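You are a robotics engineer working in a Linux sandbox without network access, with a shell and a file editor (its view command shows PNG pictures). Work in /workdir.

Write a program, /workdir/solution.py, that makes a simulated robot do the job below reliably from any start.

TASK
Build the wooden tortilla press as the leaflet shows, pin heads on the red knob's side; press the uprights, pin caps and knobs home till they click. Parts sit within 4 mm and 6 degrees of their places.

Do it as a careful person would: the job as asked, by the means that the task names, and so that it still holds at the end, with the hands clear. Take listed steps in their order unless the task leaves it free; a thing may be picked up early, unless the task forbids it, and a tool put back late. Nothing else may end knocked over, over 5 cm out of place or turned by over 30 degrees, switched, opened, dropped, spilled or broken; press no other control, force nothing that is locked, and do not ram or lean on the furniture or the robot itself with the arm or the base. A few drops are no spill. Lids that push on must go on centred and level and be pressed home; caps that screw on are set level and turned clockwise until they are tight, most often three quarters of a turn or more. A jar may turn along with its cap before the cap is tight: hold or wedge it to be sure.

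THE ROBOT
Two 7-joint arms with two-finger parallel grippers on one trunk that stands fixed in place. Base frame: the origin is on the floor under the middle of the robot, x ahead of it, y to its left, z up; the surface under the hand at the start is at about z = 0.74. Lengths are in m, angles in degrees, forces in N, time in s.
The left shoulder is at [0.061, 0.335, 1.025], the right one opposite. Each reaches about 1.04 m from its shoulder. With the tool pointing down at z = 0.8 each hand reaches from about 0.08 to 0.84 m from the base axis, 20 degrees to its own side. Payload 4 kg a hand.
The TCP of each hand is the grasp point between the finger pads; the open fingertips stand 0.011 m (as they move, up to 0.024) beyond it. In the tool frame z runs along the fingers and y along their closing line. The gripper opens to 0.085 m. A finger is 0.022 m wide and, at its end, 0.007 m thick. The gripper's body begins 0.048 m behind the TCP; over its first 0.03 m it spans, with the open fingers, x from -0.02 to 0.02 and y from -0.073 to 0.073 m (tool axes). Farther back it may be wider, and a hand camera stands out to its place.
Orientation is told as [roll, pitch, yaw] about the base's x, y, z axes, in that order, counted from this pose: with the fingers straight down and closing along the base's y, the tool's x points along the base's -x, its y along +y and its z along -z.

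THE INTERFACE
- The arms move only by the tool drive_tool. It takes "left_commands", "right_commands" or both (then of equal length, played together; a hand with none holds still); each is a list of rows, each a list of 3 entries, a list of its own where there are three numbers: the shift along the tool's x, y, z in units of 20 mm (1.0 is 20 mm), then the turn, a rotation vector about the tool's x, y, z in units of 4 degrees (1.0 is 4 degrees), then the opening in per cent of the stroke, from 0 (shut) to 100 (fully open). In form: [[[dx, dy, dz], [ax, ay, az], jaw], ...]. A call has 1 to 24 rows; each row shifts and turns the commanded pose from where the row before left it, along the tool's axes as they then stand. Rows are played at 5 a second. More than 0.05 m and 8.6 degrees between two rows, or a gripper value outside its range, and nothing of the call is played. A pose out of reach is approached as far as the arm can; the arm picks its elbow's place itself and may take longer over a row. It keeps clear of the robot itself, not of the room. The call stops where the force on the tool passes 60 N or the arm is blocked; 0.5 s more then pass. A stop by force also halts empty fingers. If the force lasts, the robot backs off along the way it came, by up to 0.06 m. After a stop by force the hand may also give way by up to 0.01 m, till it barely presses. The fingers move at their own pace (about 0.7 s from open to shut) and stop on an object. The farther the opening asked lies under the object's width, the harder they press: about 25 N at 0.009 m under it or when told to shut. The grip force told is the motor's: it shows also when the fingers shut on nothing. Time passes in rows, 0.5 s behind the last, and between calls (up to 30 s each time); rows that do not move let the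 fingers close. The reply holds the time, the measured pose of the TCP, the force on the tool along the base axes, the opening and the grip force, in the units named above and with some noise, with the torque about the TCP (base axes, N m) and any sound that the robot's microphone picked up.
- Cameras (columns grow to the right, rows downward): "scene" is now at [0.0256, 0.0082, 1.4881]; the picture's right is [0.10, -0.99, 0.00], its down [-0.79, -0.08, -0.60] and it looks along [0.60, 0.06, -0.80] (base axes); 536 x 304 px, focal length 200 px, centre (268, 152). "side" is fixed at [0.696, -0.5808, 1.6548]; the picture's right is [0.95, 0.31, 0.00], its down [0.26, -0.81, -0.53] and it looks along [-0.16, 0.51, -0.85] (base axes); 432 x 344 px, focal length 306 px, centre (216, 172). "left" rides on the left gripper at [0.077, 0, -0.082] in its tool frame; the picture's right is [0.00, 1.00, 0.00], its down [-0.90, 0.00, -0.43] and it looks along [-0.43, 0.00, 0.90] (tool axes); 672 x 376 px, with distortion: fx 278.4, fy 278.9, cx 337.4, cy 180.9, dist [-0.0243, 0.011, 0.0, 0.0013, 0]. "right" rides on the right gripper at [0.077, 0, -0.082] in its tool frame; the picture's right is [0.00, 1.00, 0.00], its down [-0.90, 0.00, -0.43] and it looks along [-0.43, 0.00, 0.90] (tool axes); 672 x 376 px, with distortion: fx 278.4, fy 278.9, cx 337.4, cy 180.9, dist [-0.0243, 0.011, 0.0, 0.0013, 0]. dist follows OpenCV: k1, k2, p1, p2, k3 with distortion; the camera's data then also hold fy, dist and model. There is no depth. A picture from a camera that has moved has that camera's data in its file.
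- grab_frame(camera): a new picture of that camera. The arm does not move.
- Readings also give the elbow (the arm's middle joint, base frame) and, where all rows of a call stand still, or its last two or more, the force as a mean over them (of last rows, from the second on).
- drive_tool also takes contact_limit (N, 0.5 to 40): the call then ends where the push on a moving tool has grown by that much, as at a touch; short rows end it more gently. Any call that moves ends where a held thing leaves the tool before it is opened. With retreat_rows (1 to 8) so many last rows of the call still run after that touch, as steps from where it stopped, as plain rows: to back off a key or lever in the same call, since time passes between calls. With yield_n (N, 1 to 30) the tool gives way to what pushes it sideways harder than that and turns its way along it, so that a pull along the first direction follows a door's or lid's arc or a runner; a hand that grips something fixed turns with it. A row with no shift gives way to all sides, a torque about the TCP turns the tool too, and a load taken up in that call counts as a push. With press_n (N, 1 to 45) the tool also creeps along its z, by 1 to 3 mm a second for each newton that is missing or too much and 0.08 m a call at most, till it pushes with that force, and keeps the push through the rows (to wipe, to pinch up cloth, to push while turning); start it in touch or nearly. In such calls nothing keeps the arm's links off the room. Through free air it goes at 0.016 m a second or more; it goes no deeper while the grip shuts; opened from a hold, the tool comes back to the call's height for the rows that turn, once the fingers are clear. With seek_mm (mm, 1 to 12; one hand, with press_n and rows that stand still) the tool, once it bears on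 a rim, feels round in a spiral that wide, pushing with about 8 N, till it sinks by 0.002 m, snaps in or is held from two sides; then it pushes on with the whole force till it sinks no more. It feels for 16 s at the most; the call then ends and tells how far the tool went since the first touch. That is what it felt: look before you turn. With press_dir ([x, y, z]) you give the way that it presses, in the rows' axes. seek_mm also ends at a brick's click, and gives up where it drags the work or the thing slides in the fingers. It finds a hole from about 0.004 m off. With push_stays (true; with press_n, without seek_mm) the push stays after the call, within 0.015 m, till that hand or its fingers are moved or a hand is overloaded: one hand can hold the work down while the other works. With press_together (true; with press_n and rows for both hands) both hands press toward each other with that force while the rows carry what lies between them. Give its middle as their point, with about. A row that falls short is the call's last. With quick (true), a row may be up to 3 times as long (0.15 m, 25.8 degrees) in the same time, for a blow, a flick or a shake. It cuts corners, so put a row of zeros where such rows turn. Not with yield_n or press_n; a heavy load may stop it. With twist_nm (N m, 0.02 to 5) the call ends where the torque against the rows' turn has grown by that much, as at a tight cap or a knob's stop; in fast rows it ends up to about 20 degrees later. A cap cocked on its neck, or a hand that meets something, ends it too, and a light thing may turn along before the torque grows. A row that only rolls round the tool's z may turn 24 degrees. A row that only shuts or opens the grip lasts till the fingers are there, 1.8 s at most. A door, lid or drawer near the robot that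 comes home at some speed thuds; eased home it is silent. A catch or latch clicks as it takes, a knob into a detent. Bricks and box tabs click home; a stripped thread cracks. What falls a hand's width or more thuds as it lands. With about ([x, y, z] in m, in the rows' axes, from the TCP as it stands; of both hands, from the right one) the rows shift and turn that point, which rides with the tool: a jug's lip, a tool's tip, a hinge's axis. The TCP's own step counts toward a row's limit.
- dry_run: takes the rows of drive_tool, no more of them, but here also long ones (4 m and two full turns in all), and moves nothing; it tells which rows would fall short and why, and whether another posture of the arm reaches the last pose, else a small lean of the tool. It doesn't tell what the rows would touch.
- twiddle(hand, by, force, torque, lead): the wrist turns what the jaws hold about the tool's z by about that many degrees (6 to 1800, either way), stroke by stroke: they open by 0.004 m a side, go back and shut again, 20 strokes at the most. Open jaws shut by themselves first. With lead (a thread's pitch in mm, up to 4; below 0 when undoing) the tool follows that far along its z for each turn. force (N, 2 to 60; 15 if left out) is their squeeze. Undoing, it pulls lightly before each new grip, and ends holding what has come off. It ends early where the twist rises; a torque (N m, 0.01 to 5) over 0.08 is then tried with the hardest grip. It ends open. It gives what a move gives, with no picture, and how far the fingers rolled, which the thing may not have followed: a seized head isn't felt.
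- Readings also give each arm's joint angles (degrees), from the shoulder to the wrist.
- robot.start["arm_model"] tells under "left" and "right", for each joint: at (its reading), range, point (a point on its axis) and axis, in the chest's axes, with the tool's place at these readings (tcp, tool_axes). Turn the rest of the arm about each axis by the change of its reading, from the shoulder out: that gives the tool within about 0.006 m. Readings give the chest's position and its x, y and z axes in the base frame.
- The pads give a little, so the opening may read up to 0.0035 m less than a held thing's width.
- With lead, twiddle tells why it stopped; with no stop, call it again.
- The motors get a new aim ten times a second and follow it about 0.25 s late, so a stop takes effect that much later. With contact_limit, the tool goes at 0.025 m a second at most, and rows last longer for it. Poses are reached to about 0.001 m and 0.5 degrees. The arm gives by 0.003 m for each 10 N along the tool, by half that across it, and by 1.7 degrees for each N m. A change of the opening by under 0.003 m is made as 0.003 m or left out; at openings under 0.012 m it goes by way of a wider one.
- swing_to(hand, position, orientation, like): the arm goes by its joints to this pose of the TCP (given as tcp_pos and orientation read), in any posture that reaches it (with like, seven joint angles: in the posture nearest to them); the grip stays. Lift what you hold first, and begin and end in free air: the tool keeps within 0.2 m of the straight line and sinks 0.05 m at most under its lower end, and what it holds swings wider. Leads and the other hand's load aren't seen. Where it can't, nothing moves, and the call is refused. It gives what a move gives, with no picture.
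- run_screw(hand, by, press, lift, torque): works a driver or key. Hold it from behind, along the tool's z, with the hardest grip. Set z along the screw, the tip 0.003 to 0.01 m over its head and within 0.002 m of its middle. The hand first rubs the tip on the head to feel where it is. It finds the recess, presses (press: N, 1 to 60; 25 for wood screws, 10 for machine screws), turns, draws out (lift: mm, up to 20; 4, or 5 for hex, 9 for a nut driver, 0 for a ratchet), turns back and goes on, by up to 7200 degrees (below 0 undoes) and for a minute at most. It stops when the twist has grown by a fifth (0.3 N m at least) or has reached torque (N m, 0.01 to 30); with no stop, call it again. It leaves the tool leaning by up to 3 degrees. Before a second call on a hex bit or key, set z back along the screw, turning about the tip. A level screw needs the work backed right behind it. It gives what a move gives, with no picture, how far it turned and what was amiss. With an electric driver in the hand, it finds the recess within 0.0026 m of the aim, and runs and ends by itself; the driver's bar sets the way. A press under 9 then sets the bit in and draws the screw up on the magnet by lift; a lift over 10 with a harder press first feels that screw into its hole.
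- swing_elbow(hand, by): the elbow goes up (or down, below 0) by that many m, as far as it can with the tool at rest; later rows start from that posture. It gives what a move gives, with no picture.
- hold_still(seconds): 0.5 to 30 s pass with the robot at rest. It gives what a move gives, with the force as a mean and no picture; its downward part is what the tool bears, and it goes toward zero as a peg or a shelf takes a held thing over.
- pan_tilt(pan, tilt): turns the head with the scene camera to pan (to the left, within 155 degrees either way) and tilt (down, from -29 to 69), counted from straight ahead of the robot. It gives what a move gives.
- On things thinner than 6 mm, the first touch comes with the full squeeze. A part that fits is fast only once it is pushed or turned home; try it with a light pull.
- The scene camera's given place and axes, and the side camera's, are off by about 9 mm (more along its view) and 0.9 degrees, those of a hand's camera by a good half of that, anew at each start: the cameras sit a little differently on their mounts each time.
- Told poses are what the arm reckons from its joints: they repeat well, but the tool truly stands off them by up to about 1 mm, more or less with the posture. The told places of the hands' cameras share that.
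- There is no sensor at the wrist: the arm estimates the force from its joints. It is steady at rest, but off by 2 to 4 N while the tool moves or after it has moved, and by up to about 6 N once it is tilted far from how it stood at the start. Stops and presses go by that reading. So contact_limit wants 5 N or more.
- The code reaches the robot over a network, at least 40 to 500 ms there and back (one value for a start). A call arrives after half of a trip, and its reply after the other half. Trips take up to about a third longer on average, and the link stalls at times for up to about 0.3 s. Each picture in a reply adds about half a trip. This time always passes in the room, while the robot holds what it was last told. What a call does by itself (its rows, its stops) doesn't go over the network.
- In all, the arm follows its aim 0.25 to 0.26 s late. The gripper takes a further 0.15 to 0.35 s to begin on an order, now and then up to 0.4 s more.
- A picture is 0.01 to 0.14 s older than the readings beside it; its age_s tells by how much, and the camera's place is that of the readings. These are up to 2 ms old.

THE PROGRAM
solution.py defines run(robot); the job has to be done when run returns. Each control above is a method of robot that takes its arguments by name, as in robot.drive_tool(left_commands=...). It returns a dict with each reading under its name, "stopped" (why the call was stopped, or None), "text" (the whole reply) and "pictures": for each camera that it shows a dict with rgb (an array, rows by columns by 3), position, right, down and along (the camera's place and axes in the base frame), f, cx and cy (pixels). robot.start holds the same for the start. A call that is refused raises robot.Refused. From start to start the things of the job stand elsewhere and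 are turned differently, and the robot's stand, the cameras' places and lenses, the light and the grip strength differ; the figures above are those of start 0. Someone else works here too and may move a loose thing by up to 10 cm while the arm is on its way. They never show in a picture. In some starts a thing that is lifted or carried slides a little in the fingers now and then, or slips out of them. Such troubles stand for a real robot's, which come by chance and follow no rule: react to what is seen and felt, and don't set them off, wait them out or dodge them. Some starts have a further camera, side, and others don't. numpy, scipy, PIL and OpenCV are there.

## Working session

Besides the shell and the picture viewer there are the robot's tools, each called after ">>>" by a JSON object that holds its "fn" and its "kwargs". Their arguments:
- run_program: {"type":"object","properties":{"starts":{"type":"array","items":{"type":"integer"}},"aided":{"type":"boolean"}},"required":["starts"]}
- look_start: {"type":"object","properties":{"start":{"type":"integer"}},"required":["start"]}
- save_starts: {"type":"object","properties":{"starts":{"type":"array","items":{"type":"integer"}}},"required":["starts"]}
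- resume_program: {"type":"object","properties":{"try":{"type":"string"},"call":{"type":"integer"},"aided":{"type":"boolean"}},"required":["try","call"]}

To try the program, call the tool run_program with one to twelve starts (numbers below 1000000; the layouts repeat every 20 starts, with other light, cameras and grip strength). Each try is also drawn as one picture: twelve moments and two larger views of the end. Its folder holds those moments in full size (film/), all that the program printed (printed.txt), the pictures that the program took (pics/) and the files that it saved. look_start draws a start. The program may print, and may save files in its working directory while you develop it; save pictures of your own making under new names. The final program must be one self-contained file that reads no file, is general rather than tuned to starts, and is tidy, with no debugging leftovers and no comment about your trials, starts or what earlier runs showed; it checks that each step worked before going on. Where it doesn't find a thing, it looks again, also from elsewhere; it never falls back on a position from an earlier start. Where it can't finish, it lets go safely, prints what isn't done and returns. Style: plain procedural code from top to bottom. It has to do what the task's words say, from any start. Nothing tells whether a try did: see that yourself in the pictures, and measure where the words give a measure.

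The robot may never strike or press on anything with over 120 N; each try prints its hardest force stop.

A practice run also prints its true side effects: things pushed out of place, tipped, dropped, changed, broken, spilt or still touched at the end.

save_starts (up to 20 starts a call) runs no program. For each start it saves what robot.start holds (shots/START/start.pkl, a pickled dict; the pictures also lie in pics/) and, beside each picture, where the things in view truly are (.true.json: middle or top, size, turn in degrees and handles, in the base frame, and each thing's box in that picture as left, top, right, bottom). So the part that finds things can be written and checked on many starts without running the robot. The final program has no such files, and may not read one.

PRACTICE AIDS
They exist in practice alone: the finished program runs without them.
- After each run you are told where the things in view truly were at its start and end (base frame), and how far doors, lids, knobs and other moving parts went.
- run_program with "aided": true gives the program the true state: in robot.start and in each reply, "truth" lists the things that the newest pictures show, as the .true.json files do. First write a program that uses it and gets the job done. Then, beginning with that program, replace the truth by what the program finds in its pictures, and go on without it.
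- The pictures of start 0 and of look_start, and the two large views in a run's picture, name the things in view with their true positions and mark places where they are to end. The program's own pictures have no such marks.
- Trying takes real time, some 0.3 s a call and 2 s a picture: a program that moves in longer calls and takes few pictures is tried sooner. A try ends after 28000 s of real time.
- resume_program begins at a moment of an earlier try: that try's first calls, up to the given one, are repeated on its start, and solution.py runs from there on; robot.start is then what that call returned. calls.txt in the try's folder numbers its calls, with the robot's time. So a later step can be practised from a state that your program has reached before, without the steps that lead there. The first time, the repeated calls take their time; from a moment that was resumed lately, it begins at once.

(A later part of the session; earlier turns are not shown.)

```bash
cd /workdir && cat p4_arm.py
```

```text
# ---------------------------------------------------------------- what is known

NOW = {}        # the robot and its latest readings
ARM = {}        # each arm's joints
PARTS = {}      # the pose of every part that is not in a hand
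HELD = {}       # hand: (part, its pose in the tool frame)
BUILT = {}      # the parts on the base, and their poses in its frame
HOME = []       # the parts that are fully in their places, in the order of the steps
TABLE = {"z": 0.74}


def need(condition, trouble):
    if not condition:
        raise RuntimeError(trouble)


def act(control, **arguments):
    NOW.update(getattr(NOW["robot"], control)(**arguments))
    NOW["clicked"] = NOW.get("clicked") or any(line.startswith("heard") and ("snap" in line or "click" in line)
                                               for line in NOW["text"].splitlines())
    return NOW


def tool(hand):
    rotation = Rotation.from_euler("xyz", NOW[hand + "_orientation"], degrees=True).as_matrix()
    return frame(rotation @ TOOL_DOWN, NOW[hand + "_tcp_pos"])


def gap(hand):
    return NOW[hand + "_finger_gap"]


def force(hand):
    return np.array(NOW[hand + "_force"])


def joints(hand):
    return np.radians(NOW[hand + "_joint angles"])


def load(hand):
    return HELD[hand][0] if hand in HELD else None


def world():
    return {**PARTS, **{name: tool(hand) @ grip for hand, (name, grip) in HELD.items()}}


def snap(hand):
    drive(hand, [], rest=1)
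    picture = act("grab_frame", camera=hand)["pictures"][hand]
    tools = {h: tool(h) for h in HANDS}
    axes = np.array([picture["right"], picture["down"], picture["along"]]).T
    tools[hand][:3, :3] = Rotation.from_matrix(axes @ CAMERA_AXES.T).as_matrix()
    return make_view(hand, picture, tools, {h: gap(h) for h in HANDS})


# ---------------------------------------------------------------- the arms' joints

UPPER_ARM, FOREARM, WRIST = 0.4208, 0.3143, 0.3095
SWIVELS = np.radians(np.arange(-40, 81, 10))
STATION_YAWS = (0, 50, -50, 100, -100)


def load_arms(start):
    chest = frame(np.array(start["chest axes"]).T, start["chest position"])
    for hand in HANDS:
        told = start["arm_model"][hand]
        point, axis = carry(chest, np.array(told["point"])), unit(np.array(told["axis"]) @ chest[:3, :3].T)
        ARM[hand] = {"at": np.radians(told["at"]), "range": np.radians(told["range"]), "point": point, "axis": axis,
                     "tool": chest @ frame(np.array(told["tool_axes"]).T, told["tcp"]),
                     "shoulder": np.append(point[0, :2], point[1, 2]), "sense": np.sign(axis[0, 2]),
                     "side": 1 if hand == "left" else -1}


def forward(hand, angles):
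    """For rows of joint angles: the tool's rotation and place, each joint's axis and place."""
    arm, axes, points = ARM[hand], [], []
    rotation, offset = np.tile(np.eye(3), (len(angles), 1, 1)), 0
    for j in range(7):
        axes.append(rotation @ arm["axis"][j])
        points.append(rotation @ arm["point"][j] + offset)
        rotation = rotation @ Rotation.from_rotvec(np.outer(angles[:, j] - arm["at"][j], arm["axis"][j])).as_matrix()
        offset = points[-1] - rotation @ arm["point"][j]
    return rotation @ arm["tool"][:3, :3], rotation @ arm["tool"][:3, 3] + offset, np.stack(axes, 1), np.stack(points, 1)


def follow(hand, angles, paths):
    """The joint angles along each path, with the least joint motion, as the robot moves them."""
    track = []
    for goal in paths.transpose(1, 0, 2, 3):
        for _ in range(3):
            rotation, place, axes, points = forward(hand, angles)
            error = np.hstack([goal[:, :3, 3] - place, rotvec(goal[:, :3, :3] @ rotation.transpose(0, 2, 1))])
            jacobian = np.concatenate([np.cross(axes, place[:, None] - points), axes], axis=2)
            step = jacobian @ np.linalg.solve(jacobian.transpose(0, 2, 1) @ jacobian + 2e-5 * np.eye(6), error[..., None])
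            angles = angles + np.clip(step[..., 0], -0.4, 0.4)
        track.append(np.where(np.abs(error).max(1, keepdims=True) < 0.003, angles, 9.0))
    return np.stack(track, 1)


def strain(hand, angles):
    """A cost for joints near their ends; infinite where they pass them."""
    low, high = ARM[hand]["range"].T
    margin = np.degrees(np.minimum(angles - low, high - angles)) - (0, 15, 0, 8, 0, 0, 0)
    cost = (np.maximum(0, 1 - margin / (20, 20, 20, 20, 20, 12, 20)) ** 2).sum(-1)
    return np.where(margin.min(-1) > 2, cost, np.inf)


def postures(hand, poses):
    """Joint angles that reach each pose, for every swivel of the elbow, and their costs."""
    def angle(a, b, about):
        return np.arctan2((np.cross(a, b) * about).sum(-1), (a * b).sum(-1))

    arm = ARM[hand]
    along, across = poses[:, None, :3, 2], poses[:, None, :3, 1]
    line = poses[:, None, :3, 3] - WRIST * along - arm["shoulder"]
    span = np.linalg.norm(line, axis=-1, keepdims=True)
    ahead = (span ** 2 + UPPER_ARM ** 2 - FOREARM ** 2) / (2 * span)
    outward = unit(np.cross(EZ, line))
    bulge = np.cos(SWIVELS)[:, None] * np.cross(unit(line), outward) + np.sin(SWIVELS)[:, None] * outward * arm["side"]
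    upper = unit(ahead * unit(line) + np.sqrt(np.maximum(UPPER_ARM ** 2 - ahead ** 2, 1e-8)) * bulge)
    fore = unit(line - UPPER_ARM * upper)
    shoulder, elbow, wrist = unit(np.cross(EZ, upper)), unit(np.cross(upper, fore)), unit(np.cross(fore, along))
    angles = np.stack([angle(EY, shoulder, EZ) * arm["sense"], angle(EZ, upper, shoulder),
                       -angle(shoulder, elbow, upper) * arm["sense"], angle(upper, fore, elbow),
                       -angle(elbow, wrist, fore) * arm["sense"], angle(fore, along, wrist),
                       -angle(wrist, -across, along) * arm["sense"]], axis=-1)
    awkward = 0.25 * (SWIVELS - 0.3) ** 2 + np.exp(-(angles[..., 5] / 0.3) ** 2)
    return angles, np.where(span[..., 0] < UPPER_ARM + FOREARM, strain(hand, angles) + awkward, np.inf)


# ---------------------------------------------------------------- free space

CELL, MAP_CORNER, MAP_CELLS = 0.0015, np.array([0.0, -0.9]), (800, 1200)
MARGINS = (0.0015, 0.0045, 0.009, 0.018)
CLOUDS = {}


def heights(poses):
    """The height of the table and of the given parts, over a grid."""
    top = np.full(MAP_CELLS, TABLE["z"], np.float32)
    for pose, body in placed_solids(poses, poses):
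        cells = (carry(pose, body["corners"])[:, :2] - MAP_CORNER) / CELL
        (i0, j0), (i1, j1) = np.clip([cells.min(0), cells.max(0) + 2], 0, MAP_CELLS).astype(int)
        x, y = np.arange(i0, i1)[:, None] * CELL + MAP_CORNER[0], np.arange(j0, j1) * CELL + MAP_CORNER[1]
        low, high = np.full((i1 - i0, j1 - j0), -9.0), np.full((i1 - i0, j1 - j0), 9.0)
        for plane in body["planes"] @ inv(pose):
            level = -(plane[0] * x + plane[1] * y + plane[3]) / (plane[2] if abs(plane[2]) > 1e-6 else 1e-6)
            low, high = (np.maximum(low, level), high) if plane[2] < -1e-6 else (low, np.minimum(high, level))
        top[i0:i1, j0:j1] = np.maximum(top[i0:i1, j0:j1], np.where(high >= low, high, 0))
    return top


def height_at(top, points):
    i, j = (np.clip((points[..., k] - MAP_CORNER[k]) / CELL + 0.5, 0, MAP_CELLS[k] - 1).astype(np.int32) for k in (0, 1))
    return top[i, j]


def ground(without=None):
    """Height maps of all parts but one, widened by each of the margins."""
    top = heights({name: pose for name, pose in world().items() if name != without})
    if "board" in PARTS:
        i, j = ((PARTS["board"][:2, 3] + (-0.08, 0.22) - MAP_CORNER) / CELL).astype(int)
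        top[i:, j:] = np.maximum(top[i:, j:], TABLE["z"] + 0.22)    # other people's things, beside the parts board
    maps = []
    for before, margin in zip((0,) + MARGINS, MARGINS):
        width = 2 * round((margin - before) / CELL) + 1
        top = cv2.dilate(top, cv2.getStructuringElement(cv2.MORPH_ELLIPSE, (width, width)))
        maps.append(top)
    return maps


def hand_cloud(opening):
    """Points on the fingers, and on the rest of the hand, in the tool frame."""
    key = round(opening, 3)
    if key not in CLOUDS:
        fingers = [solid(points) for points in finger_bodies(key)]
        CLOUDS[key] = skin(fingers[:4], 0.003), np.vstack([skin(fingers[4:], 0.008), HAND_SKIN])
    return CLOUDS[key]


def part_cloud(name):
    if kind(name) not in CLOUDS:
        CLOUDS[kind(name)] = skin(shape(name)["solids"], 0.008 if kind(name) == "plate" else 0.004)
    return CLOUDS[kind(name)]


HAND_SKIN = skin([solid(points) for points in HAND_BODIES], 0.012)


def headroom(top, poses, cloud):
    """For each pose, how far the cloud's lowest point is over the height map."""
    result = np.zeros(len(poses))
    for k in range(0, len(poses), 200):
        some = poses[k:k + 200].astype(np.float32)
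        points = (some[:, :3, :3] @ cloud.T.astype(np.float32) + some[:, :3, 3:]).transpose(0, 2, 1)
        result[k:k + 200] = (points[..., 2] - height_at(top, points)).min(1)
    return result


def crowding(maps, poses, opening):
    """A cost for a hand that comes near to things; infinite where it would touch them."""
    fingers, body = hand_cloud(opening)
    total = np.zeros(len(poses))
    for cloud, levels, prices in ((body, maps[1:], (1.0, 0.35, 0.0)), (fingers, maps[:3], (0.8, 0.3, 0.0))):
        cost, alive = np.full(len(poses), np.inf), np.flatnonzero(np.isfinite(total))
        for level, (top, price) in enumerate(zip(levels, prices)):
            alive = alive[headroom(top, poses[alive], cloud) > (0.003 + 0.004 * level if cloud is body else 0.0007)]
            cost[alive] = price
        total += cost
    return total


def limb(tool_poses, elbows):
    """Balls that cover a hand and its forearm: their middles for each pose, and their radii."""
    balls = np.array([[0, 0, 0, 0.03], [0, 0.035, -0.06, 0.042], [0, -0.035, -0.06, 0.042], [0.08, 0, -0.1, 0.027],
                      [0.05, 0, -0.156, 0.055]] + [[0, 0, -z, 0.052] for z in np.linspace(0.11, WRIST, 5)])
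    hand = balls[:, :3] @ tool_poses[:, :3, :3].transpose(0, 2, 1) + tool_poses[:, None, :3, 3]
    forearm = hand[:, -1:] + np.linspace(0.2, 1, 5)[:, None] * (elbows[:, None] - hand[:, -1:])
    return np.hstack([hand, forearm]), np.append(balls[:, 3], np.full(5, 0.055))


def arms_apart(one, other):
    (a, a_radius), (b, b_radius) = one, other
    return (np.linalg.norm(a[:, :, None] - b[:, None], axis=-1) - a_radius[:, None] - b_radius).min((1, 2))


def resting_limb(hand):
    return limb(tool(hand)[None], np.array([NOW[hand + "_elbow"]]))


# ---------------------------------------------------------------- moving

def line(a, b, step=0.04, degrees=8.0):
    """Poses from a (left out) to b."""
    distance, angle = apart(a, b)
    shares = np.linspace(0, 1, int(max(distance / step, angle / degrees)) + 2)[1:]
    about = rotvec(a[:3, :3].T @ b[:3, :3])
    return [frame(a[:3, :3] @ Rotation.from_rotvec(about * s).as_matrix(), a[:3, 3] + (b[:3, 3] - a[:3, 3]) * s) for s in shares]


def chain(poses, step=0.04):
    return [poses[0]] + [pose for a, b in zip(poses, poses[1:]) for pose in line(a, b, step)]


def rows_along(start, path, jaw):
    return [[list(a[:3, :3].T @ (b[:3, 3] - a[:3, 3]) / 0.02), list(np.degrees(rotvec(a[:3, :3].T @ b[:3, :3])) / 4), jaw]
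            for a, b in zip([start] + list(path), path)]


def jaw(hand):
    return NOW.get(hand + " jaw", 100.0)


def still_rows(hand, count):
    return [[[0, 0, 0], [0, 0, 0], jaw(hand)]] * count


def drive(hand, path, rest=0, **options):
    """Plays the path, and so many still rows behind it; tells whether it ran to its end."""
    rows = rows_along(tool(hand), list(path), jaw(hand)) + still_rows(hand, rest)
    for k in range(0, len(rows), 24):
        if act("drive_tool", **{hand + "_commands": rows[k:k + 24]}, **options)["stopped"]:
            return False
    return True


def slide(hand, goal, step=0.03, **options):
    return drive(hand, line(tool(hand), goal, step), **options)


def settle(hand, goal):
    """Takes up the last millimetre that friction and load leave."""
    for _ in range(3):
        distance, angle = apart(tool(hand), goal)
        if distance < 0.0004 and angle < 0.3:
            break
        slide(hand, goal, rest=2)


def set_jaws(hand, opening):
    NOW[hand + " jaw"] = float(np.clip(opening / STROKE * 100, 0, 100))
    drive(hand, [], rest=3)


def wrist_span(hand, pose):
    return pose[:3, 3] - WRIST * pose[:3, 2] - ARM[hand]["shoulder"]


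def within_reach(hand, pose, least, most):
    """The pose, moved level towards or from the shoulder till the wrist is within these distances of it."""
    out = wrist_span(hand, pose)
    flat = np.linalg.norm(out[:2])
    return moved(pose, out * (1, 1, 0) * (np.clip(flat, *np.sqrt(np.maximum(np.square([least, most]) - out[2] ** 2, (0, 0.1)))) / flat - 1))


def flight(hand, a, b, long_way, maps, cloud):
    """A path from a to b that rises clear of everything, rolling the tool the short or the long way round."""
    lean = np.cross(a[:3, 2], b[:3, 2])
    lean = unit(lean) * np.arctan2(np.linalg.norm(lean), a[:3, 2] @ b[:3, 2])
    roll = rotvec(a[:3, :3].T @ Rotation.from_rotvec(-lean).as_matrix() @ b[:3, :3])[2]
    roll -= long_way * np.copysign(2 * np.pi, roll)
    count = int(max(apart(a, b)[0] / 0.035, np.degrees(np.hypot(roll, np.linalg.norm(lean))) / 7.5)) + 2
    level = [frame(Rotation.from_rotvec(lean * s).as_matrix() @ a[:3, :3] @ turn(EZ, np.degrees(roll) * s)[:3, :3],
                   a[:3, 3] + (b[:3, 3] - a[:3, 3]) * s) for s in np.linspace(0, 1, count)]
    spans = [np.linalg.norm(wrist_span(hand, pose)) for pose in (a, b)]
    for lift in np.arange(0, 0.33, 0.02):
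        floor = min(a[2, 3], b[2, 3]) + lift
        raised = [within_reach(hand, moved(p, EZ * max(0, floor - p[2, 3])), min(0.42, *spans), max(0.705, *spans)) for p in level]
        if headroom(maps[-1], np.array(raised), cloud).min() > 0.022:
            path = [a] + raised[:1] * 2 * bool(lift) + raised[1:] + raised[-1:] * bool(lift) + [b]
            return chain(path, 0.045)[1:]
    return None


def path_cost(hand, angles, path, work):
    """What it costs the arm to play the path, and the work behind it, from these joint angles."""
    poses = np.array(list(path) + list(work))
    track = follow(hand, angles[None], poses[None])[0]
    costs = strain(hand, track)
    if not np.isfinite(costs).all():
        return np.inf
    elbows = forward(hand, track)[3][:, 3]
    room = arms_apart(limb(poses, elbows), resting_limb(OTHER[hand]))
    if room.min() < min(0.012, room[0] - 0.002) or elbows[:, 2].min() < TABLE["z"] + 0.24:
        return np.inf
    singular = np.exp(-(track[len(path):, 5] / 0.25) ** 2).max() + 3 * (track[-1, 5] < 0)
    return costs[len(path):].max() + 0.3 * costs.max() + singular + 0.006 * len(path)


def passes_dry_run(hand, path):
    kept = [path[k] for k in np.unique(np.linspace(0, len(path) - 1, 24).round().astype(int))]
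    try:
        reply = NOW["robot"].dry_run(**{hand + "_commands": rows_along(tool(hand), kept, jaw(hand))})
    except NOW["robot"].Refused:
        return False
    return hand + " hand would fall short" not in reply


def station(hand, pose, yaw):
    """A pose like this one but more upright, high up before the arm's own shoulder, where it can swing freely."""
    excess = np.degrees(np.arccos(np.clip(-pose[2, 2], -1, 1))) - 25
    rotation = (turn(EZ, yaw) @ turn(np.cross(EZ, pose[:3, 2]), max(excess, 0)) @ pose)[:3, :3]
    return frame(rotation, np.array([0.44, 0.30 * ARM[hand]["side"], TABLE["z"] + 0.33]) + 0.17 * rotation[:, 2] * (1, 1, 0))


def entries(hand, work, maps, cloud):
    """Joint angles at a station from which the arm reaches the work, each after its cost; the best first."""
    angles, costs = postures(hand, work[-1][None])
    seeds = angles[0][[k for k in np.argsort(costs[0])[:8] if np.isfinite(costs[0, k])]]
    found = []
    for yaw in STATION_YAWS if len(seeds) else ():
        there = station(hand, work[0], yaw)
        back = flight(hand, work[0], there, False, maps, cloud)
        if back and sum(entry[0] < 0.6 for entry in found) < 4:
            starts = follow(hand, seeds, np.array([work[::-1] + back] * len(seeds)))[:, -1]
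            found += [(path_cost(hand, start, back[::-1], work), start) for start in starts]
    return sorted(found, key=lambda entry: entry[0])


def way_out(hand, maps, cloud):
    """A path to a station, or else just high enough to swing from there; None if there is neither."""
    here = tool(hand)
    ends = [station(hand, here, yaw) for yaw in STATION_YAWS]
    ends += [within_reach(hand, frame(end[:3, :3], np.append(here[:2, 3], end[2, 3])), 0.42, 0.68) for end in ends + [frame(here[:3, :3], ends[0][:3, 3])]]
    paths = (flight(hand, here, end, False, maps, cloud) for end in ends)
    return next((path for path in paths if path and np.isfinite(path_cost(hand, joints(hand), path[:-1], path[-1:]))), None)


def swing_to(hand, angles):
    rotation, place = forward(hand, angles[None])[:2]
    try:
        act("swing_to", hand=hand, position=list(place[0]), like=list(np.degrees(angles)),
            orientation=list(Rotation.from_matrix(rotation[0] @ TOOL_DOWN).as_euler("xyz", degrees=True)))
    except NOW["robot"].Refused:
        return False
    return True


def swing(hand, work, maps, cloud, to_beat):
    """Changes the arm's posture at its station for one that suits the work, if that costs less than to_beat.
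    Where the robot finds no way, other postures are tried, and then a way through the middle."""
    better = [angles for cost, angles in entries(hand, work, maps, cloud) if cost + 0.7 < to_beat]
    if not better:
        return False
    away = way_out(hand, maps, cloud)
    if away is None:
        act("swing_elbow", hand=hand, by=0.2)
        away = way_out(hand, maps, cloud)
    if away is None or not drive(hand, away):
        return False
    if not any(swing_to(hand, angles) for angles in better[:4]):
        halfway, costs = postures(hand, station(hand, frame(TOOL_DOWN), 0)[None] @ [turn(EZ, yaw) for yaw in range(0, 360, 30)])
        nearest = (costs + np.abs(halfway - (joints(hand) + better[0]) / 2).sum(-1)).argmin()
        if swing_to(hand, halfway.reshape(-1, 7)[nearest]):
            any(swing_to(hand, angles) for angles in better[:8])
    return True


def go(hand, poses, maps=None):
    """Takes the tool over everything to the first pose, in a posture that also reaches the others."""
    maps = maps or ground(load(hand))
    cloud = np.vstack(hand_cloud(gap(hand)) + ((carry(HELD[hand][1], part_cloud(HELD[hand][0])),) if hand in HELD else ()))
    work = chain(list(poses), 0.02)
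    for may_swing in (True, False):
        paths = [flight(hand, tool(hand), work[0], long_way, maps, cloud) for long_way in (False, True)]
        options = sorted(((path_cost(hand, joints(hand), path, work), path) for path in paths if path), key=lambda o: o[0])
        best = options[0][0] if options else np.inf
        if may_swing and best > 0.9 and swing(hand, work, maps, cloud, best):
            continue
        for cost, path in options:
            if np.isfinite(cost) and passes_dry_run(hand, path + work):
                drive(hand, path, rest=1)
                distance, angle = apart(tool(hand), work[0])
                return distance < 0.008 and angle < 3
        if not (may_swing and np.isfinite(best) and swing(hand, work, maps, cloud, np.inf)):
            break
    return False


def park(hand):
    place = np.array([0.26, 0.56 * ARM[hand]["side"], TABLE["z"] + 0.31])
    if np.linalg.norm(tool(hand)[:3, 3] - place) > 0.03:
        poses = np.array([frame(at=place) @ turn(EZ, yaw) @ frame(TOOL_DOWN) for yaw in range(0, 360, 30)])
        go_to_best(hand, poses, np.zeros(len(poses)))


def go_to_best(hand, poses, costs):
    """Goes to one of the poses: a cheap one that suits the arm and isn't far from how it stands."""
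    maps = ground()
    angles, prices = postures(hand, poses)
    costs = costs + (prices + 0.12 * np.abs(angles - joints(hand)).sum(-1)).min(1)
    order = np.array([k for k in np.argsort(costs)[:300] if np.isfinite(costs[k])], int)
    order = order[headroom(maps[-1], poses[order], np.vstack(hand_cloud(gap(hand)))) > 0.015]
    order = order[arms_apart(limb(poses[order], poses[order, :3, 3] - WRIST * poses[order, :3, 2]), resting_limb(OTHER[hand])) > 0.03]
    return any(go(hand, [poses[k]], maps) for k in order[:4])


def view_poses(hand, target, distance, direction=-EZ):
    """Tool poses from which the camera sees the target, clear of the fingers, and how far each is off the direction."""
    rays = unit(np.array([direction + tilt * (np.cos(a) * EX + np.sin(a) * EY) for tilt in (0.2, 0.45, 0.8)
                          for a in np.radians(np.arange(0, 360, 45))] + [direction]))
    poses, costs = [], []
    for row in (-0.3, -0.1, 0.1):
        sight = MOUNT[hand][:3, :3] @ unit(np.array([0, row, 1]))
        for ray in rays:
            aligned = frame(Rotation.align_vectors([ray], [sight])[0].as_matrix())
            for roll in range(0, 360, 30):
                poses.append(frame(at=target - distance * ray) @ turn(ray, roll) @ aligned @ frame(at=-MOUNT[hand][:3, 3]))
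                costs.append(6 * (1 - ray @ unit(direction)) + abs(row + 0.1))
    return np.array(poses), np.array(costs)


def look(hand, target, distance, direction=-EZ):
    """A picture of the target from about that distance and direction, or None if the arm can't get there."""
    if not go_to_best(hand, *view_poses(hand, target, distance, direction)):
        return None
    return snap(hand)
```

```bash
cd /workdir && cat p5_a_plan.py dbg.py
```

```text
# ---------------------------------------------------------------- choosing grasps

LEANS = (0, 15, 30, 38, 45, 52, 60, 75, 90)
HOVER = 0.05
FAILED = []     # the choices with which the present step went wrong
LAYOVER = 1.0   # the cost of laying a part down to take it anew
PICK_ROOM = ((0.007, 0.0), (0.004, 0.4), (0.0025, 0.9))     # room beside each finger, and its cost
RELEASE_ROOM = ((0.004, 0.0), (0.002, 0.3), (0.0, 0.9))


def pinches(width, centre, across, leans, floors=((),), price=0.0):
    """Grasps in the part's frame. The pads meet the centre, the tool comes down the part's z and leans
    about the closing line. The fingertips are lifted clear of each set of floors: (normal, level)."""
    grasps = []
    for lean in leans:
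        along = turn(across, lean)[:3, :3] @ -EZ
        for planes in floors:
            tip, lifted = np.array(centre) + 0.009 * along, 0.0
            for normal, level in planes:
                lift = max(0.0, level + 0.0018 + 0.011 * abs(np.cross(across, along) @ normal) - tip @ normal)
                tip, lifted = tip + lift * normal, lifted + lift
            for closing in (across, -across):
                pose = frame(np.column_stack([np.cross(closing, along), closing, along]), tip - tip_reach(width) * along)
                if not any(np.allclose(pose, grasp["pose"]) for grasp in grasps):
                    grasps.append({"pose": pose, "width": width, "price": price + 30 * lifted, "final": True})
    return grasps


def upright_grasps(levels):
    shoulder, face, edge = (EZ, 0), (EX, -0.009), (-EY, -0.018)
    grasps = []
    for z, price in levels:
        grasps += pinches(0.036, (0, 0, z), EY, LEANS + (110, 130), ((shoulder,), (shoulder, face)), price)
        grasps += pinches(0.018, (0, 0, z + 0.005), EX, LEANS + (110,), ((shoulder,), (shoulder, edge)), price)
    return grasps


def round_grasps(width, z, top, floor):
    side = (EX, -width / 2)
    return (pinches(width, (0, 0, z), EY, LEANS, (floor, floor + (side,)))
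            + pinches(width, (0, 0, z), EY, (110, 135) if floor else (105,), ((side, (-EZ, -top)),)))


def beam_grasps(centre, floor, hole_side, price=0.0):
    """Grasps across a bar along y; those that turn the camera towards the part's hole cost less."""
    grasps = pinches(0.024, centre, EX, (-30, -15, 0, 15, 30), (((EZ, floor),),), price)
    for grasp in grasps:
        grasp["price"] += 0.8 * (grasp["pose"][1, 0] * hole_side < 0) + 0.5 * abs(grasp["pose"][1, 2])
    return grasps


def carrying(grasps, about):
    """Grasps that serve only to lay the part down elsewhere, given in a frame that is turned within the part's."""
    return [{**grasp, "pose": about @ grasp["pose"], "final": False} for grasp in grasps]


def pin_grasps(shaft):
    by_shaft = [grasp for z in (0.025, 0.55 * shaft, shaft - 0.016) for grasp in pinches(0.010, (0, z, 0.0058), EX, (0,), price=0.7)]
    return round_grasps(0.022, 0.006, PIN_HEAD, ()) + carrying(by_shaft, turn(EX, -90))


GRASPS = {
    "base": [grasp for x, y in ((CHEEK_X, SLOT_Y), (POST_X, -SLOT_Y)) for grasp in pinches(2 * x - 0.0126, (0, y, 0.005), EX, (0,))],
    "cheek": upright_grasps([(0.014, 0)]),
    "post": upright_grasps([(0.035, 0), (0.054, 0.1), (0.014, 0.3)]),
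    "plate": beam_grasps((0, 0.022, 0.034), 0.021, 1),
    "lever": [grasp for y, price in ((0.075, 0), (0.12, 0.3), (0.17, 0.8)) for grasp in beam_grasps((0, y, 0), -0.011, -1, price)],
    "long pin": pin_grasps(PIN_SHAFT["long pin"]),
    "short pin": pin_grasps(PIN_SHAFT["short pin"]),
    "cap": (round_grasps(0.022, 0.008, CAP_HEIGHT, ((EZ, 0.001),))
            + pinches(0.022, (0, 0, 0.008), EY, LEANS[2:], (((EZ, 0.001), (EX, -0.0075)),), 0.7)
            + carrying(pinches(CAP_HEIGHT, (0, -CAP_HEIGHT / 2, 0.002), EY, (0,), price=0.5), turn(EX, -90))),
    "red knob": round_grasps(0.028, 0.021, 0.0278, ((EZ, 0),)),
    "green knob": round_grasps(0.042, 0.024, 0.0358, ((EZ, 0),)),
}


def lies_round(name, pose):
    return kind(name) in ROUND and abs(pose[2, 2]) < 0.7


def twins(name):
    """The turns that leave the part looking the same."""
    count = 24 if kind(name) in ROUND else 2 if kind(name) in ("cheek", "post") else 1
    return np.array([turn(EZ, 360 * k / count) for k in range(count)])


def rate(hand, stops, widths, rooms, maps):
    """What it costs the hand to be at each column of tool poses in turn, and the opening to use there."""
    level = (np.abs(stops[0][:, 2, 1]) < 0.3) | (len(stops) > 1)     # fingers that come straight down must close level
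    costs, openings = np.where((stops[0][:, 2, 2] < -0.1) & level, 0.0, np.inf), widths.copy()
    for poses in stops + [shift(0, 0, HOVER) @ stops[0]]:
        alive = np.flatnonzero(np.isfinite(costs))
        if len(alive):
            angles, prices = postures(hand, poses[alive])
            costs[alive] = np.maximum(costs[alive], (prices + 0.05 * np.abs(angles - joints(hand)).sum(-1)).min(1))
    costs += 0.3 * (1 + stops[0][:, 2, 2]) ** 2
    for width in np.unique(widths):
        alive = np.flatnonzero(np.isfinite(costs) & (widths == width))
        shut = np.max([crowding(maps, poses[alive], width) for poses in stops], axis=0)
        costs[alive[np.isinf(shut)]] = np.inf
        alive, shut = alive[np.isfinite(shut)], shut[np.isfinite(shut)]
        spread = np.array([np.maximum(shut, crowding(maps, stops[-1][alive], width + 2 * room)) + price for room, price in rooms])
        costs[alive] += spread.min(0)
        openings[alive] += 2 * np.maximum(np.array(rooms)[spread.argmin(0), 0], 0.0013)
    return costs, openings


def holds(hand, name, grasps, courses, rooms, maps):
    """For each grasp, its best tool poses along the part's course: cost, tool poses and opening.
    A course is a list of the part's poses; there is one for each grasp."""
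    turns, offsets = twins(name), np.array([grasp["pose"] for grasp in grasps])
    stops = [(stop[:, None] @ turns @ offsets[:, None]).reshape(-1, 4, 4) for stop in np.swapaxes(courses, 0, 1)]
    costs, openings = rate(hand, stops, np.repeat([grasp["width"] for grasp in grasps], len(turns)), rooms, maps)
    best = costs.reshape(len(grasps), -1).argmin(1) + len(turns) * np.arange(len(grasps))
    return costs[best], np.swapaxes(stops, 0, 1)[best], openings[best]


def at_rest(hand, name, grasps, pose, rooms, maps):
    return holds(hand, name, grasps, np.array([[pose]] * len(grasps)), rooms, maps)


def travel(name):
    """How far the part moves along its z from the first touch till it is home."""
    return PIN_SHAFT.get(name, {"cheek": TENON, "post": TENON, "plate": 0.034, "lever": 0.031, "cap": 0.013}.get(kind(name), PEG_HEIGHT))


def course(name, grasp, goal):
    """Where the part waits before its place, and how far in the fingers can take it."""
    lowest = carry(grasp["pose"], hand_cloud(grasp["width"])[0])[:, 2].min()
    short = max(0.0, 0.004 - lowest) if abs(goal[2, 2]) < 0.5 else 0.0
    return [goal @ shift(0, 0, travel(name) + 0.005), goal @ shift(0, 0, short)]


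def at_goal(hand, name, grasps, goal, maps):
    costs, stops, openings = holds(hand, name, grasps, np.array([course(name, grasp, goal) for grasp in grasps]), RELEASE_ROOM, maps)
    return np.where([grasp["final"] for grasp in grasps], costs, np.inf), stops, openings


def pokes(hand, face, maps, most=90, by=(0, 0, 0)):
    """Poses in which the shut fingertips touch the face's origin to push along its -z, best first, and their costs.
    The tool leans by so many degrees at most, and has room to move sideways by the given shift."""
    poses, prices, tip = [], [], tip_reach(0.0)
    for lean in [lean for lean in (0, 20, 30, 45, 60, 75, 90) if lean <= most]:
        for side in (1, -1):
            touch = np.array([side * 0.011 * (lean > 0), 0, tip - 0.005 * (lean == 90)])
            for roll in range(0, 360, 15):
                poses.append(face @ turn(EZ, roll) @ turn(EY, 180 - side * lean) @ frame(at=-touch))
                prices.append(0.004 * lean)
    poses = np.array(poses)
    stops = [frame(at=face[:3, 2] * out + share * np.array(by)) @ poses for out, share in ((0.015, 0), (0.004, 0.5), (0.004, 1), (0.004, 0))]
    costs = rate(hand, stops, np.zeros(len(poses)), ((0, 0),), maps)[0] + prices
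    order = np.argsort(costs)[:np.isfinite(costs).sum()]
    return poses[order], costs[order]


def layovers(name, maps, count=12):
    """Poses in which the part may be laid down, to be taken anew: on level places with much room about them,
    well inside the table and near to both arms."""
    part, cell = shape(name), CELL / 0.3
    top = cv2.resize(maps[0], None, fx=0.3, fy=0.3, interpolation=cv2.INTER_NEAREST)
    spots = MAP_CORNER + cell * np.indices(top.shape).transpose(1, 2, 0)
    on_table = np.zeros(top.shape, np.uint8)
    cv2.fillConvexPoly(on_table, ((TABLE["outline"][:, :2] - MAP_CORNER) / cell)[:, ::-1].astype(np.int32), 1)
    on_table = cv2.erode(on_table, np.ones((9, 9)))
    away, places = np.linalg.norm((spots - (0.5, 0.0)) * (1, 0.7), axis=2), []
    for level in [TABLE["z"]] + [PARTS[n][2, 3] for n in ("block", "board") if n in PARTS]:
        flat = cv2.distanceTransform(on_table * (np.abs(top - level) < 0.002), cv2.DIST_L2, 5) * cell
        free = cv2.distanceTransform(np.uint8(top < level + 0.008), cv2.DIST_L2, 5) * cell
        score = np.minimum(free, 0.12) + np.minimum(flat, np.linalg.norm(part["size"]) / 2 + 0.025) - 0.3 * away
        places.append((np.where(flat > np.median(part["size"]) / 2 + 0.01, score, -9), level, flat))
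    poses = []
    for _ in range(count):
        score, level, flat = max(places, key=lambda place: place[0].max())
        spot = spots[np.unravel_index(score.argmax(), score.shape)]
        for rest in RESTING.get(kind(name), [np.eye(4)])[:2] if score.max() > -9 else ():
            under = -((part["corners"] - part["middle"]) @ rest[2, :3]).min()
            for yaw in [0] if kind(name) in ROUND and rest[2, 2] > 0.99 else range(0, 360, 30):
                pose = frame(at=np.append(spot, level + under)) @ turn(EZ, yaw) @ rest @ frame(at=-part["middle"])
                cells = np.round((carry(pose, part_cloud(name))[:, :2] - MAP_CORNER) / cell).astype(int)
                if flat[tuple(cells.T)].min() > 0.007:
                    poses.append(pose)
        for score, _, _ in places:
            score[np.linalg.norm(spots - spot, axis=2) < 0.07] = -9
    return poses


def doubts(hand, name, grasps):
    """Further costs for the hand, and for the grasps, with which this step has gone wrong more than once."""
    failed = [choice["grasp"]["pose"] for choice in FAILED if (choice["hand"], choice["name"]) == (hand, name)]
    alike = np.array([sum(apart(pose, grasp["pose"])[1] < 12 for pose in failed) for grasp in grasps])
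    return 0.3 * max(len(failed) - 1, 0) + 0.7 * np.maximum(alike - 1, 0)


def plan(name, goal, extra):
    """The cheapest way to get the part to its goal: cost, hand, grasp, its tool pose and opening, and the pose
    at which to lay the part down first, if any. Extra holds a further cost for each hand that might place it."""
    maps, grasps = ground(name), GRASPS[kind(name)]
    prices = np.array([grasp["price"] for grasp in grasps])
    picks = {hand: at_rest(hand, name, grasps, PARTS[name], PICK_ROOM, maps) for hand in HANDS}
    starts = {hand: picks[hand][0] + prices + doubts(hand, name, grasps) for hand in HANDS}
    ends = {hand: at_goal(hand, name, grasps, goal, maps)[0] + prices + doubts(hand, name, grasps) + extra[hand] for hand in HANDS}

    def option(hand, costs, layover=None):
        k = costs.argmin()
        return {"cost": costs[k], "pick": min(s.min() for s in starts.values()), "name": name, "hand": hand, "grasp": grasps[k], "tool": picks[hand][1][k, 0],
                "opening": picks[hand][2][k], "layover": layover}

    def resting_costs(hand, costs, pose, rooms):
        """The costs, with that of having each grasp at the pose added."""
        usable = np.flatnonzero(np.isfinite(costs))
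        total = np.full(len(grasps), np.inf)
        if len(usable):
            total[usable] = costs[usable] + at_rest(hand, name, [grasps[k] for k in usable], pose, rooms, maps)[0]
        return total

    best = min((option(hand, picks[hand][0] + ends[hand]) for hand in HANDS), key=lambda o: o["cost"])
    least = LAYOVER + min(costs.min() for costs in starts.values()) + min(costs.min() for costs in ends.values())
    for pose in layovers(name, maps) if least + 0.5 < best["cost"] else ():
        onward = min(resting_costs(hand, ends[hand], pose, PICK_ROOM[:2]).min() for hand in HANDS)
        for hand in HANDS if LAYOVER + onward < best["cost"] else ():
            costs = resting_costs(hand, starts[hand], pose, RELEASE_ROOM) + LAYOVER + onward
            best = min(best, option(hand, costs, pose), key=lambda o: o["cost"])
        if best["cost"] < least + 0.5:
            break
    return best


def clear_slides(name, shifts):
    """Those of the shifts along which the part can slide over the table without meeting anything."""
    top, part = heights({n: pose for n, pose in PARTS.items() if n not in (*with_riders(name, PARTS[name]), "leaflet")}), shape(name)
    inner = part["middle"] + (part_cloud(name) - part["middle"]) * (1 - 0.003 / part["size"])
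    cloud, outline = carry(PARTS[name], inner), np.float32(TABLE["outline"][:, :2])
    edge = np.linalg.norm(part["size"]) / 2
    return [by for by in shifts
            if headroom(top, np.array([frame(at=by * s + 0.003 * EZ) for s in np.linspace(0.1, 1, 12)]), cloud).min() > 0
            and cv2.pointPolygonTest(outline, tuple((cloud.mean(0) + by)[:2]), True) > edge]


def best_slide(name):
    """The cost and the shift of the best slide that takes the part to where it can be grasped."""
    maps, grasps, best = ground(name), GRASPS[kind(name)], (np.inf, None)
    prices = np.array([grasp["price"] for grasp in grasps])
    ways = np.column_stack([circle(1), np.zeros(24)])
    if lies_round(name, PARTS[name]):     # it would roll, except along its axis
        ways = ways[np.abs(ways @ unit(PARTS[name][:3, 2] * (1, 1, 0))) > 0.93]
    for length in (0.025, 0.045, 0.07, 0.10, 0.14, 0.19):
        for by in clear_slides(name, length * ways) if 12 * length < best[0] else ():
            cost = 12 * length + min((at_rest(hand, name, grasps, moved(PARTS[name], by), PICK_ROOM[:1], maps)[0] + prices).min()
                                     for hand in HANDS)
            best = min(best, (cost, by), key=lambda b: b[0])
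    return best


import pickle as _pk, time as _time
_snap0, _act0 = snap, act
_LOGF = open("log.txt", "a")
np.set_printoptions(precision=4, suppress=True, linewidth=200)
_LOG = {"n": 0, "calls": 0, "tag": ""}
def dbg(*a):
    print("[%d %.0fs/%.0f]" % (_LOG["calls"], NOW.get("clock", 0), _time.process_time()), *[np.round(x, 4) if isinstance(x, (np.ndarray, float)) else x for x in a], file=_LOGF, flush=True)
def act(control, **arguments):
    _LOG["calls"] += 1
    try:
        r = _act0(control, **arguments)
    except Exception as e:
        dbg("REFUSED", control, str(e)[:200]); raise
    extra = [l for l in r["text"].split("\n") if not l.startswith(("left_", "right_", "clock", "chest", "head pan", "stops so far", "left joints", "right joints", "truth"))]
    if control != "grab_frame" and (extra or control == "swing_to"): dbg("  ", control, {k: v for k, v in arguments.items() if "commands" not in k and k not in ("like", "position", "orientation", "press_dir")}, extra)
    return r
_dry0 = passes_dry_run
def passes_dry_run(hand, path):
    _LOG["calls"] += 1
    ok = _dry0(hand, path)
    if not ok: dbg("dry run failed", hand, path[-1][:3, 3])
    return ok
def snap(hand):
    v = _snap0(hand)
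    pic = dict(NOW["pictures"][hand]); pic["rgb"] = cv2.imencode(".png", np.asarray(pic["rgb"]))[1]
    _pk.dump(dict(pic=pic, hand=hand, r={k: x for k, x in NOW.items() if k not in ("pictures", "robot", "text", "arm_model")}, parts=dict(PARTS), held=dict(HELD), built=dict(BUILT), mount=dict(MOUNT), table=dict(TABLE), call=_LOG["calls"]),
             open("v%03d_%s%s.pkl" % (_LOG["n"], hand, _LOG["tag"]), "wb"))
    v["id"] = _LOG["n"]; _LOG["n"] += 1
    return v
_NAMES={'tortilla press base':'base','press plate':'plate','press lever':'lever','hinge cheek':'cheek','lever post':'post','long pin':'long pin','short pin':'short pin','pin cap':'cap','small red knob':'red knob','large green knob':'green knob','socket block':'block','parts board':'board','leaflet':'leaflet'}
def truth_poses(things):
    P={}
    for t in things:
        if t['name'] not in _NAMES: continue
        k=_NAMES[t['name']]; n=k
        if k in('cheek','post','cap'): n=k+(' 2' if k+' 1' in P else ' 1')
        R=turn(EZ,t['yaw'])
        if k in('cheek','post') and t['tilt']>45: R=R@turn(EY,90)
        P[n]=frame(at=t['centre'])@R@frame(at=-MODELS[k]['middle'])
    return P

def truth_err(tag=""):
    if "truth" not in NOW: return
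    out=[]
    for t in NOW["truth"]:
        k=_NAMES.get(t["name"])
        W=world(); c=[(np.linalg.norm(carry(W[n],shape(n)["middle"])-t["centre"]),n) for n in W if kind(n)==k]
        if c:
            n=min(c)[1]; out.append("%s %s"%(n,((carry(W[n],shape(n)["middle"])-t["centre"])*1000).round(1)))
    dbg("est-truth",tag,"; ".join(out))
def F(h): return np.round(NOW[h+"_force"],1)
def lean_of(p): return round(float(np.degrees(np.arccos(np.clip(-p[2,2],-1,1)))))
def grip_change(here,grip,pose):
    a=inv(here)@pose; d=a@inv(grip)
    return ((d[:3,3])*1000).round(1), np.degrees(rotvec(d[:3,:3])).round(1)
def truth_of(n):
    if n is None or "truth" not in NOW: return ""
    W=world(); m=carry(W[n],shape(n)["middle"])
    c=[t for t in NOW["truth"] if _NAMES.get(t["name"])==kind(n)]
    if not c: return n+" unseen"
    t=min(c,key=lambda t:np.linalg.norm(m-t["centre"]))
    return "%s err %s tilt %d/%d"%(n,((m-t["centre"])*1000).round(1),np.degrees(np.arccos(np.clip(W[n][2,2],-1,1))),t["tilt"])
def checkpoint(tag,**more):
    _pk.dump(dict(HOME=HOME,PARTS=PARTS,HELD=HELD,BUILT=BUILT,TABLE=TABLE,MOUNT=MOUNT,GREEN=GREEN,ARM=ARM,NOW={k:v for k,v in NOW.items() if k.endswith((" jaw"," grasp"," lifted"," origin"))},calls=_LOG["calls"],n=_LOG["n"],more=more),open("ck%04d.pkl"%_LOG["calls"],"wb")); dbg("CHECKPOINT",tag)
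def restore(robot):
    import base64; d=_pk.loads(base64.b64decode(_CK))
    NOW.update(robot.start,robot=robot)
    for k in "PARTS HELD BUILT TABLE MOUNT GREEN ARM NOW".split(): globals()[k].update(d[k])
    HOME.extend(d["HOME"])
    _LOG["calls"]=d["calls"]; _LOG["n"]=d["n"]; return d["more"]
def rel(job,hand,name=None):
    p=inv(goal_of(job))@world()[name or HELD[hand][0]]
    return "%s %s"%((p[:3,3]*1000).round(1),np.degrees(rotvec(p[:3,:3])).round(1) if kind(name or HELD[hand][0]) in("plate","lever") else np.degrees(p[:2,2]).round(1))
def dev_start(robot, steps):
    if "_CK" in globals(): steps += restore(robot)["steps"]
    return "start"
```

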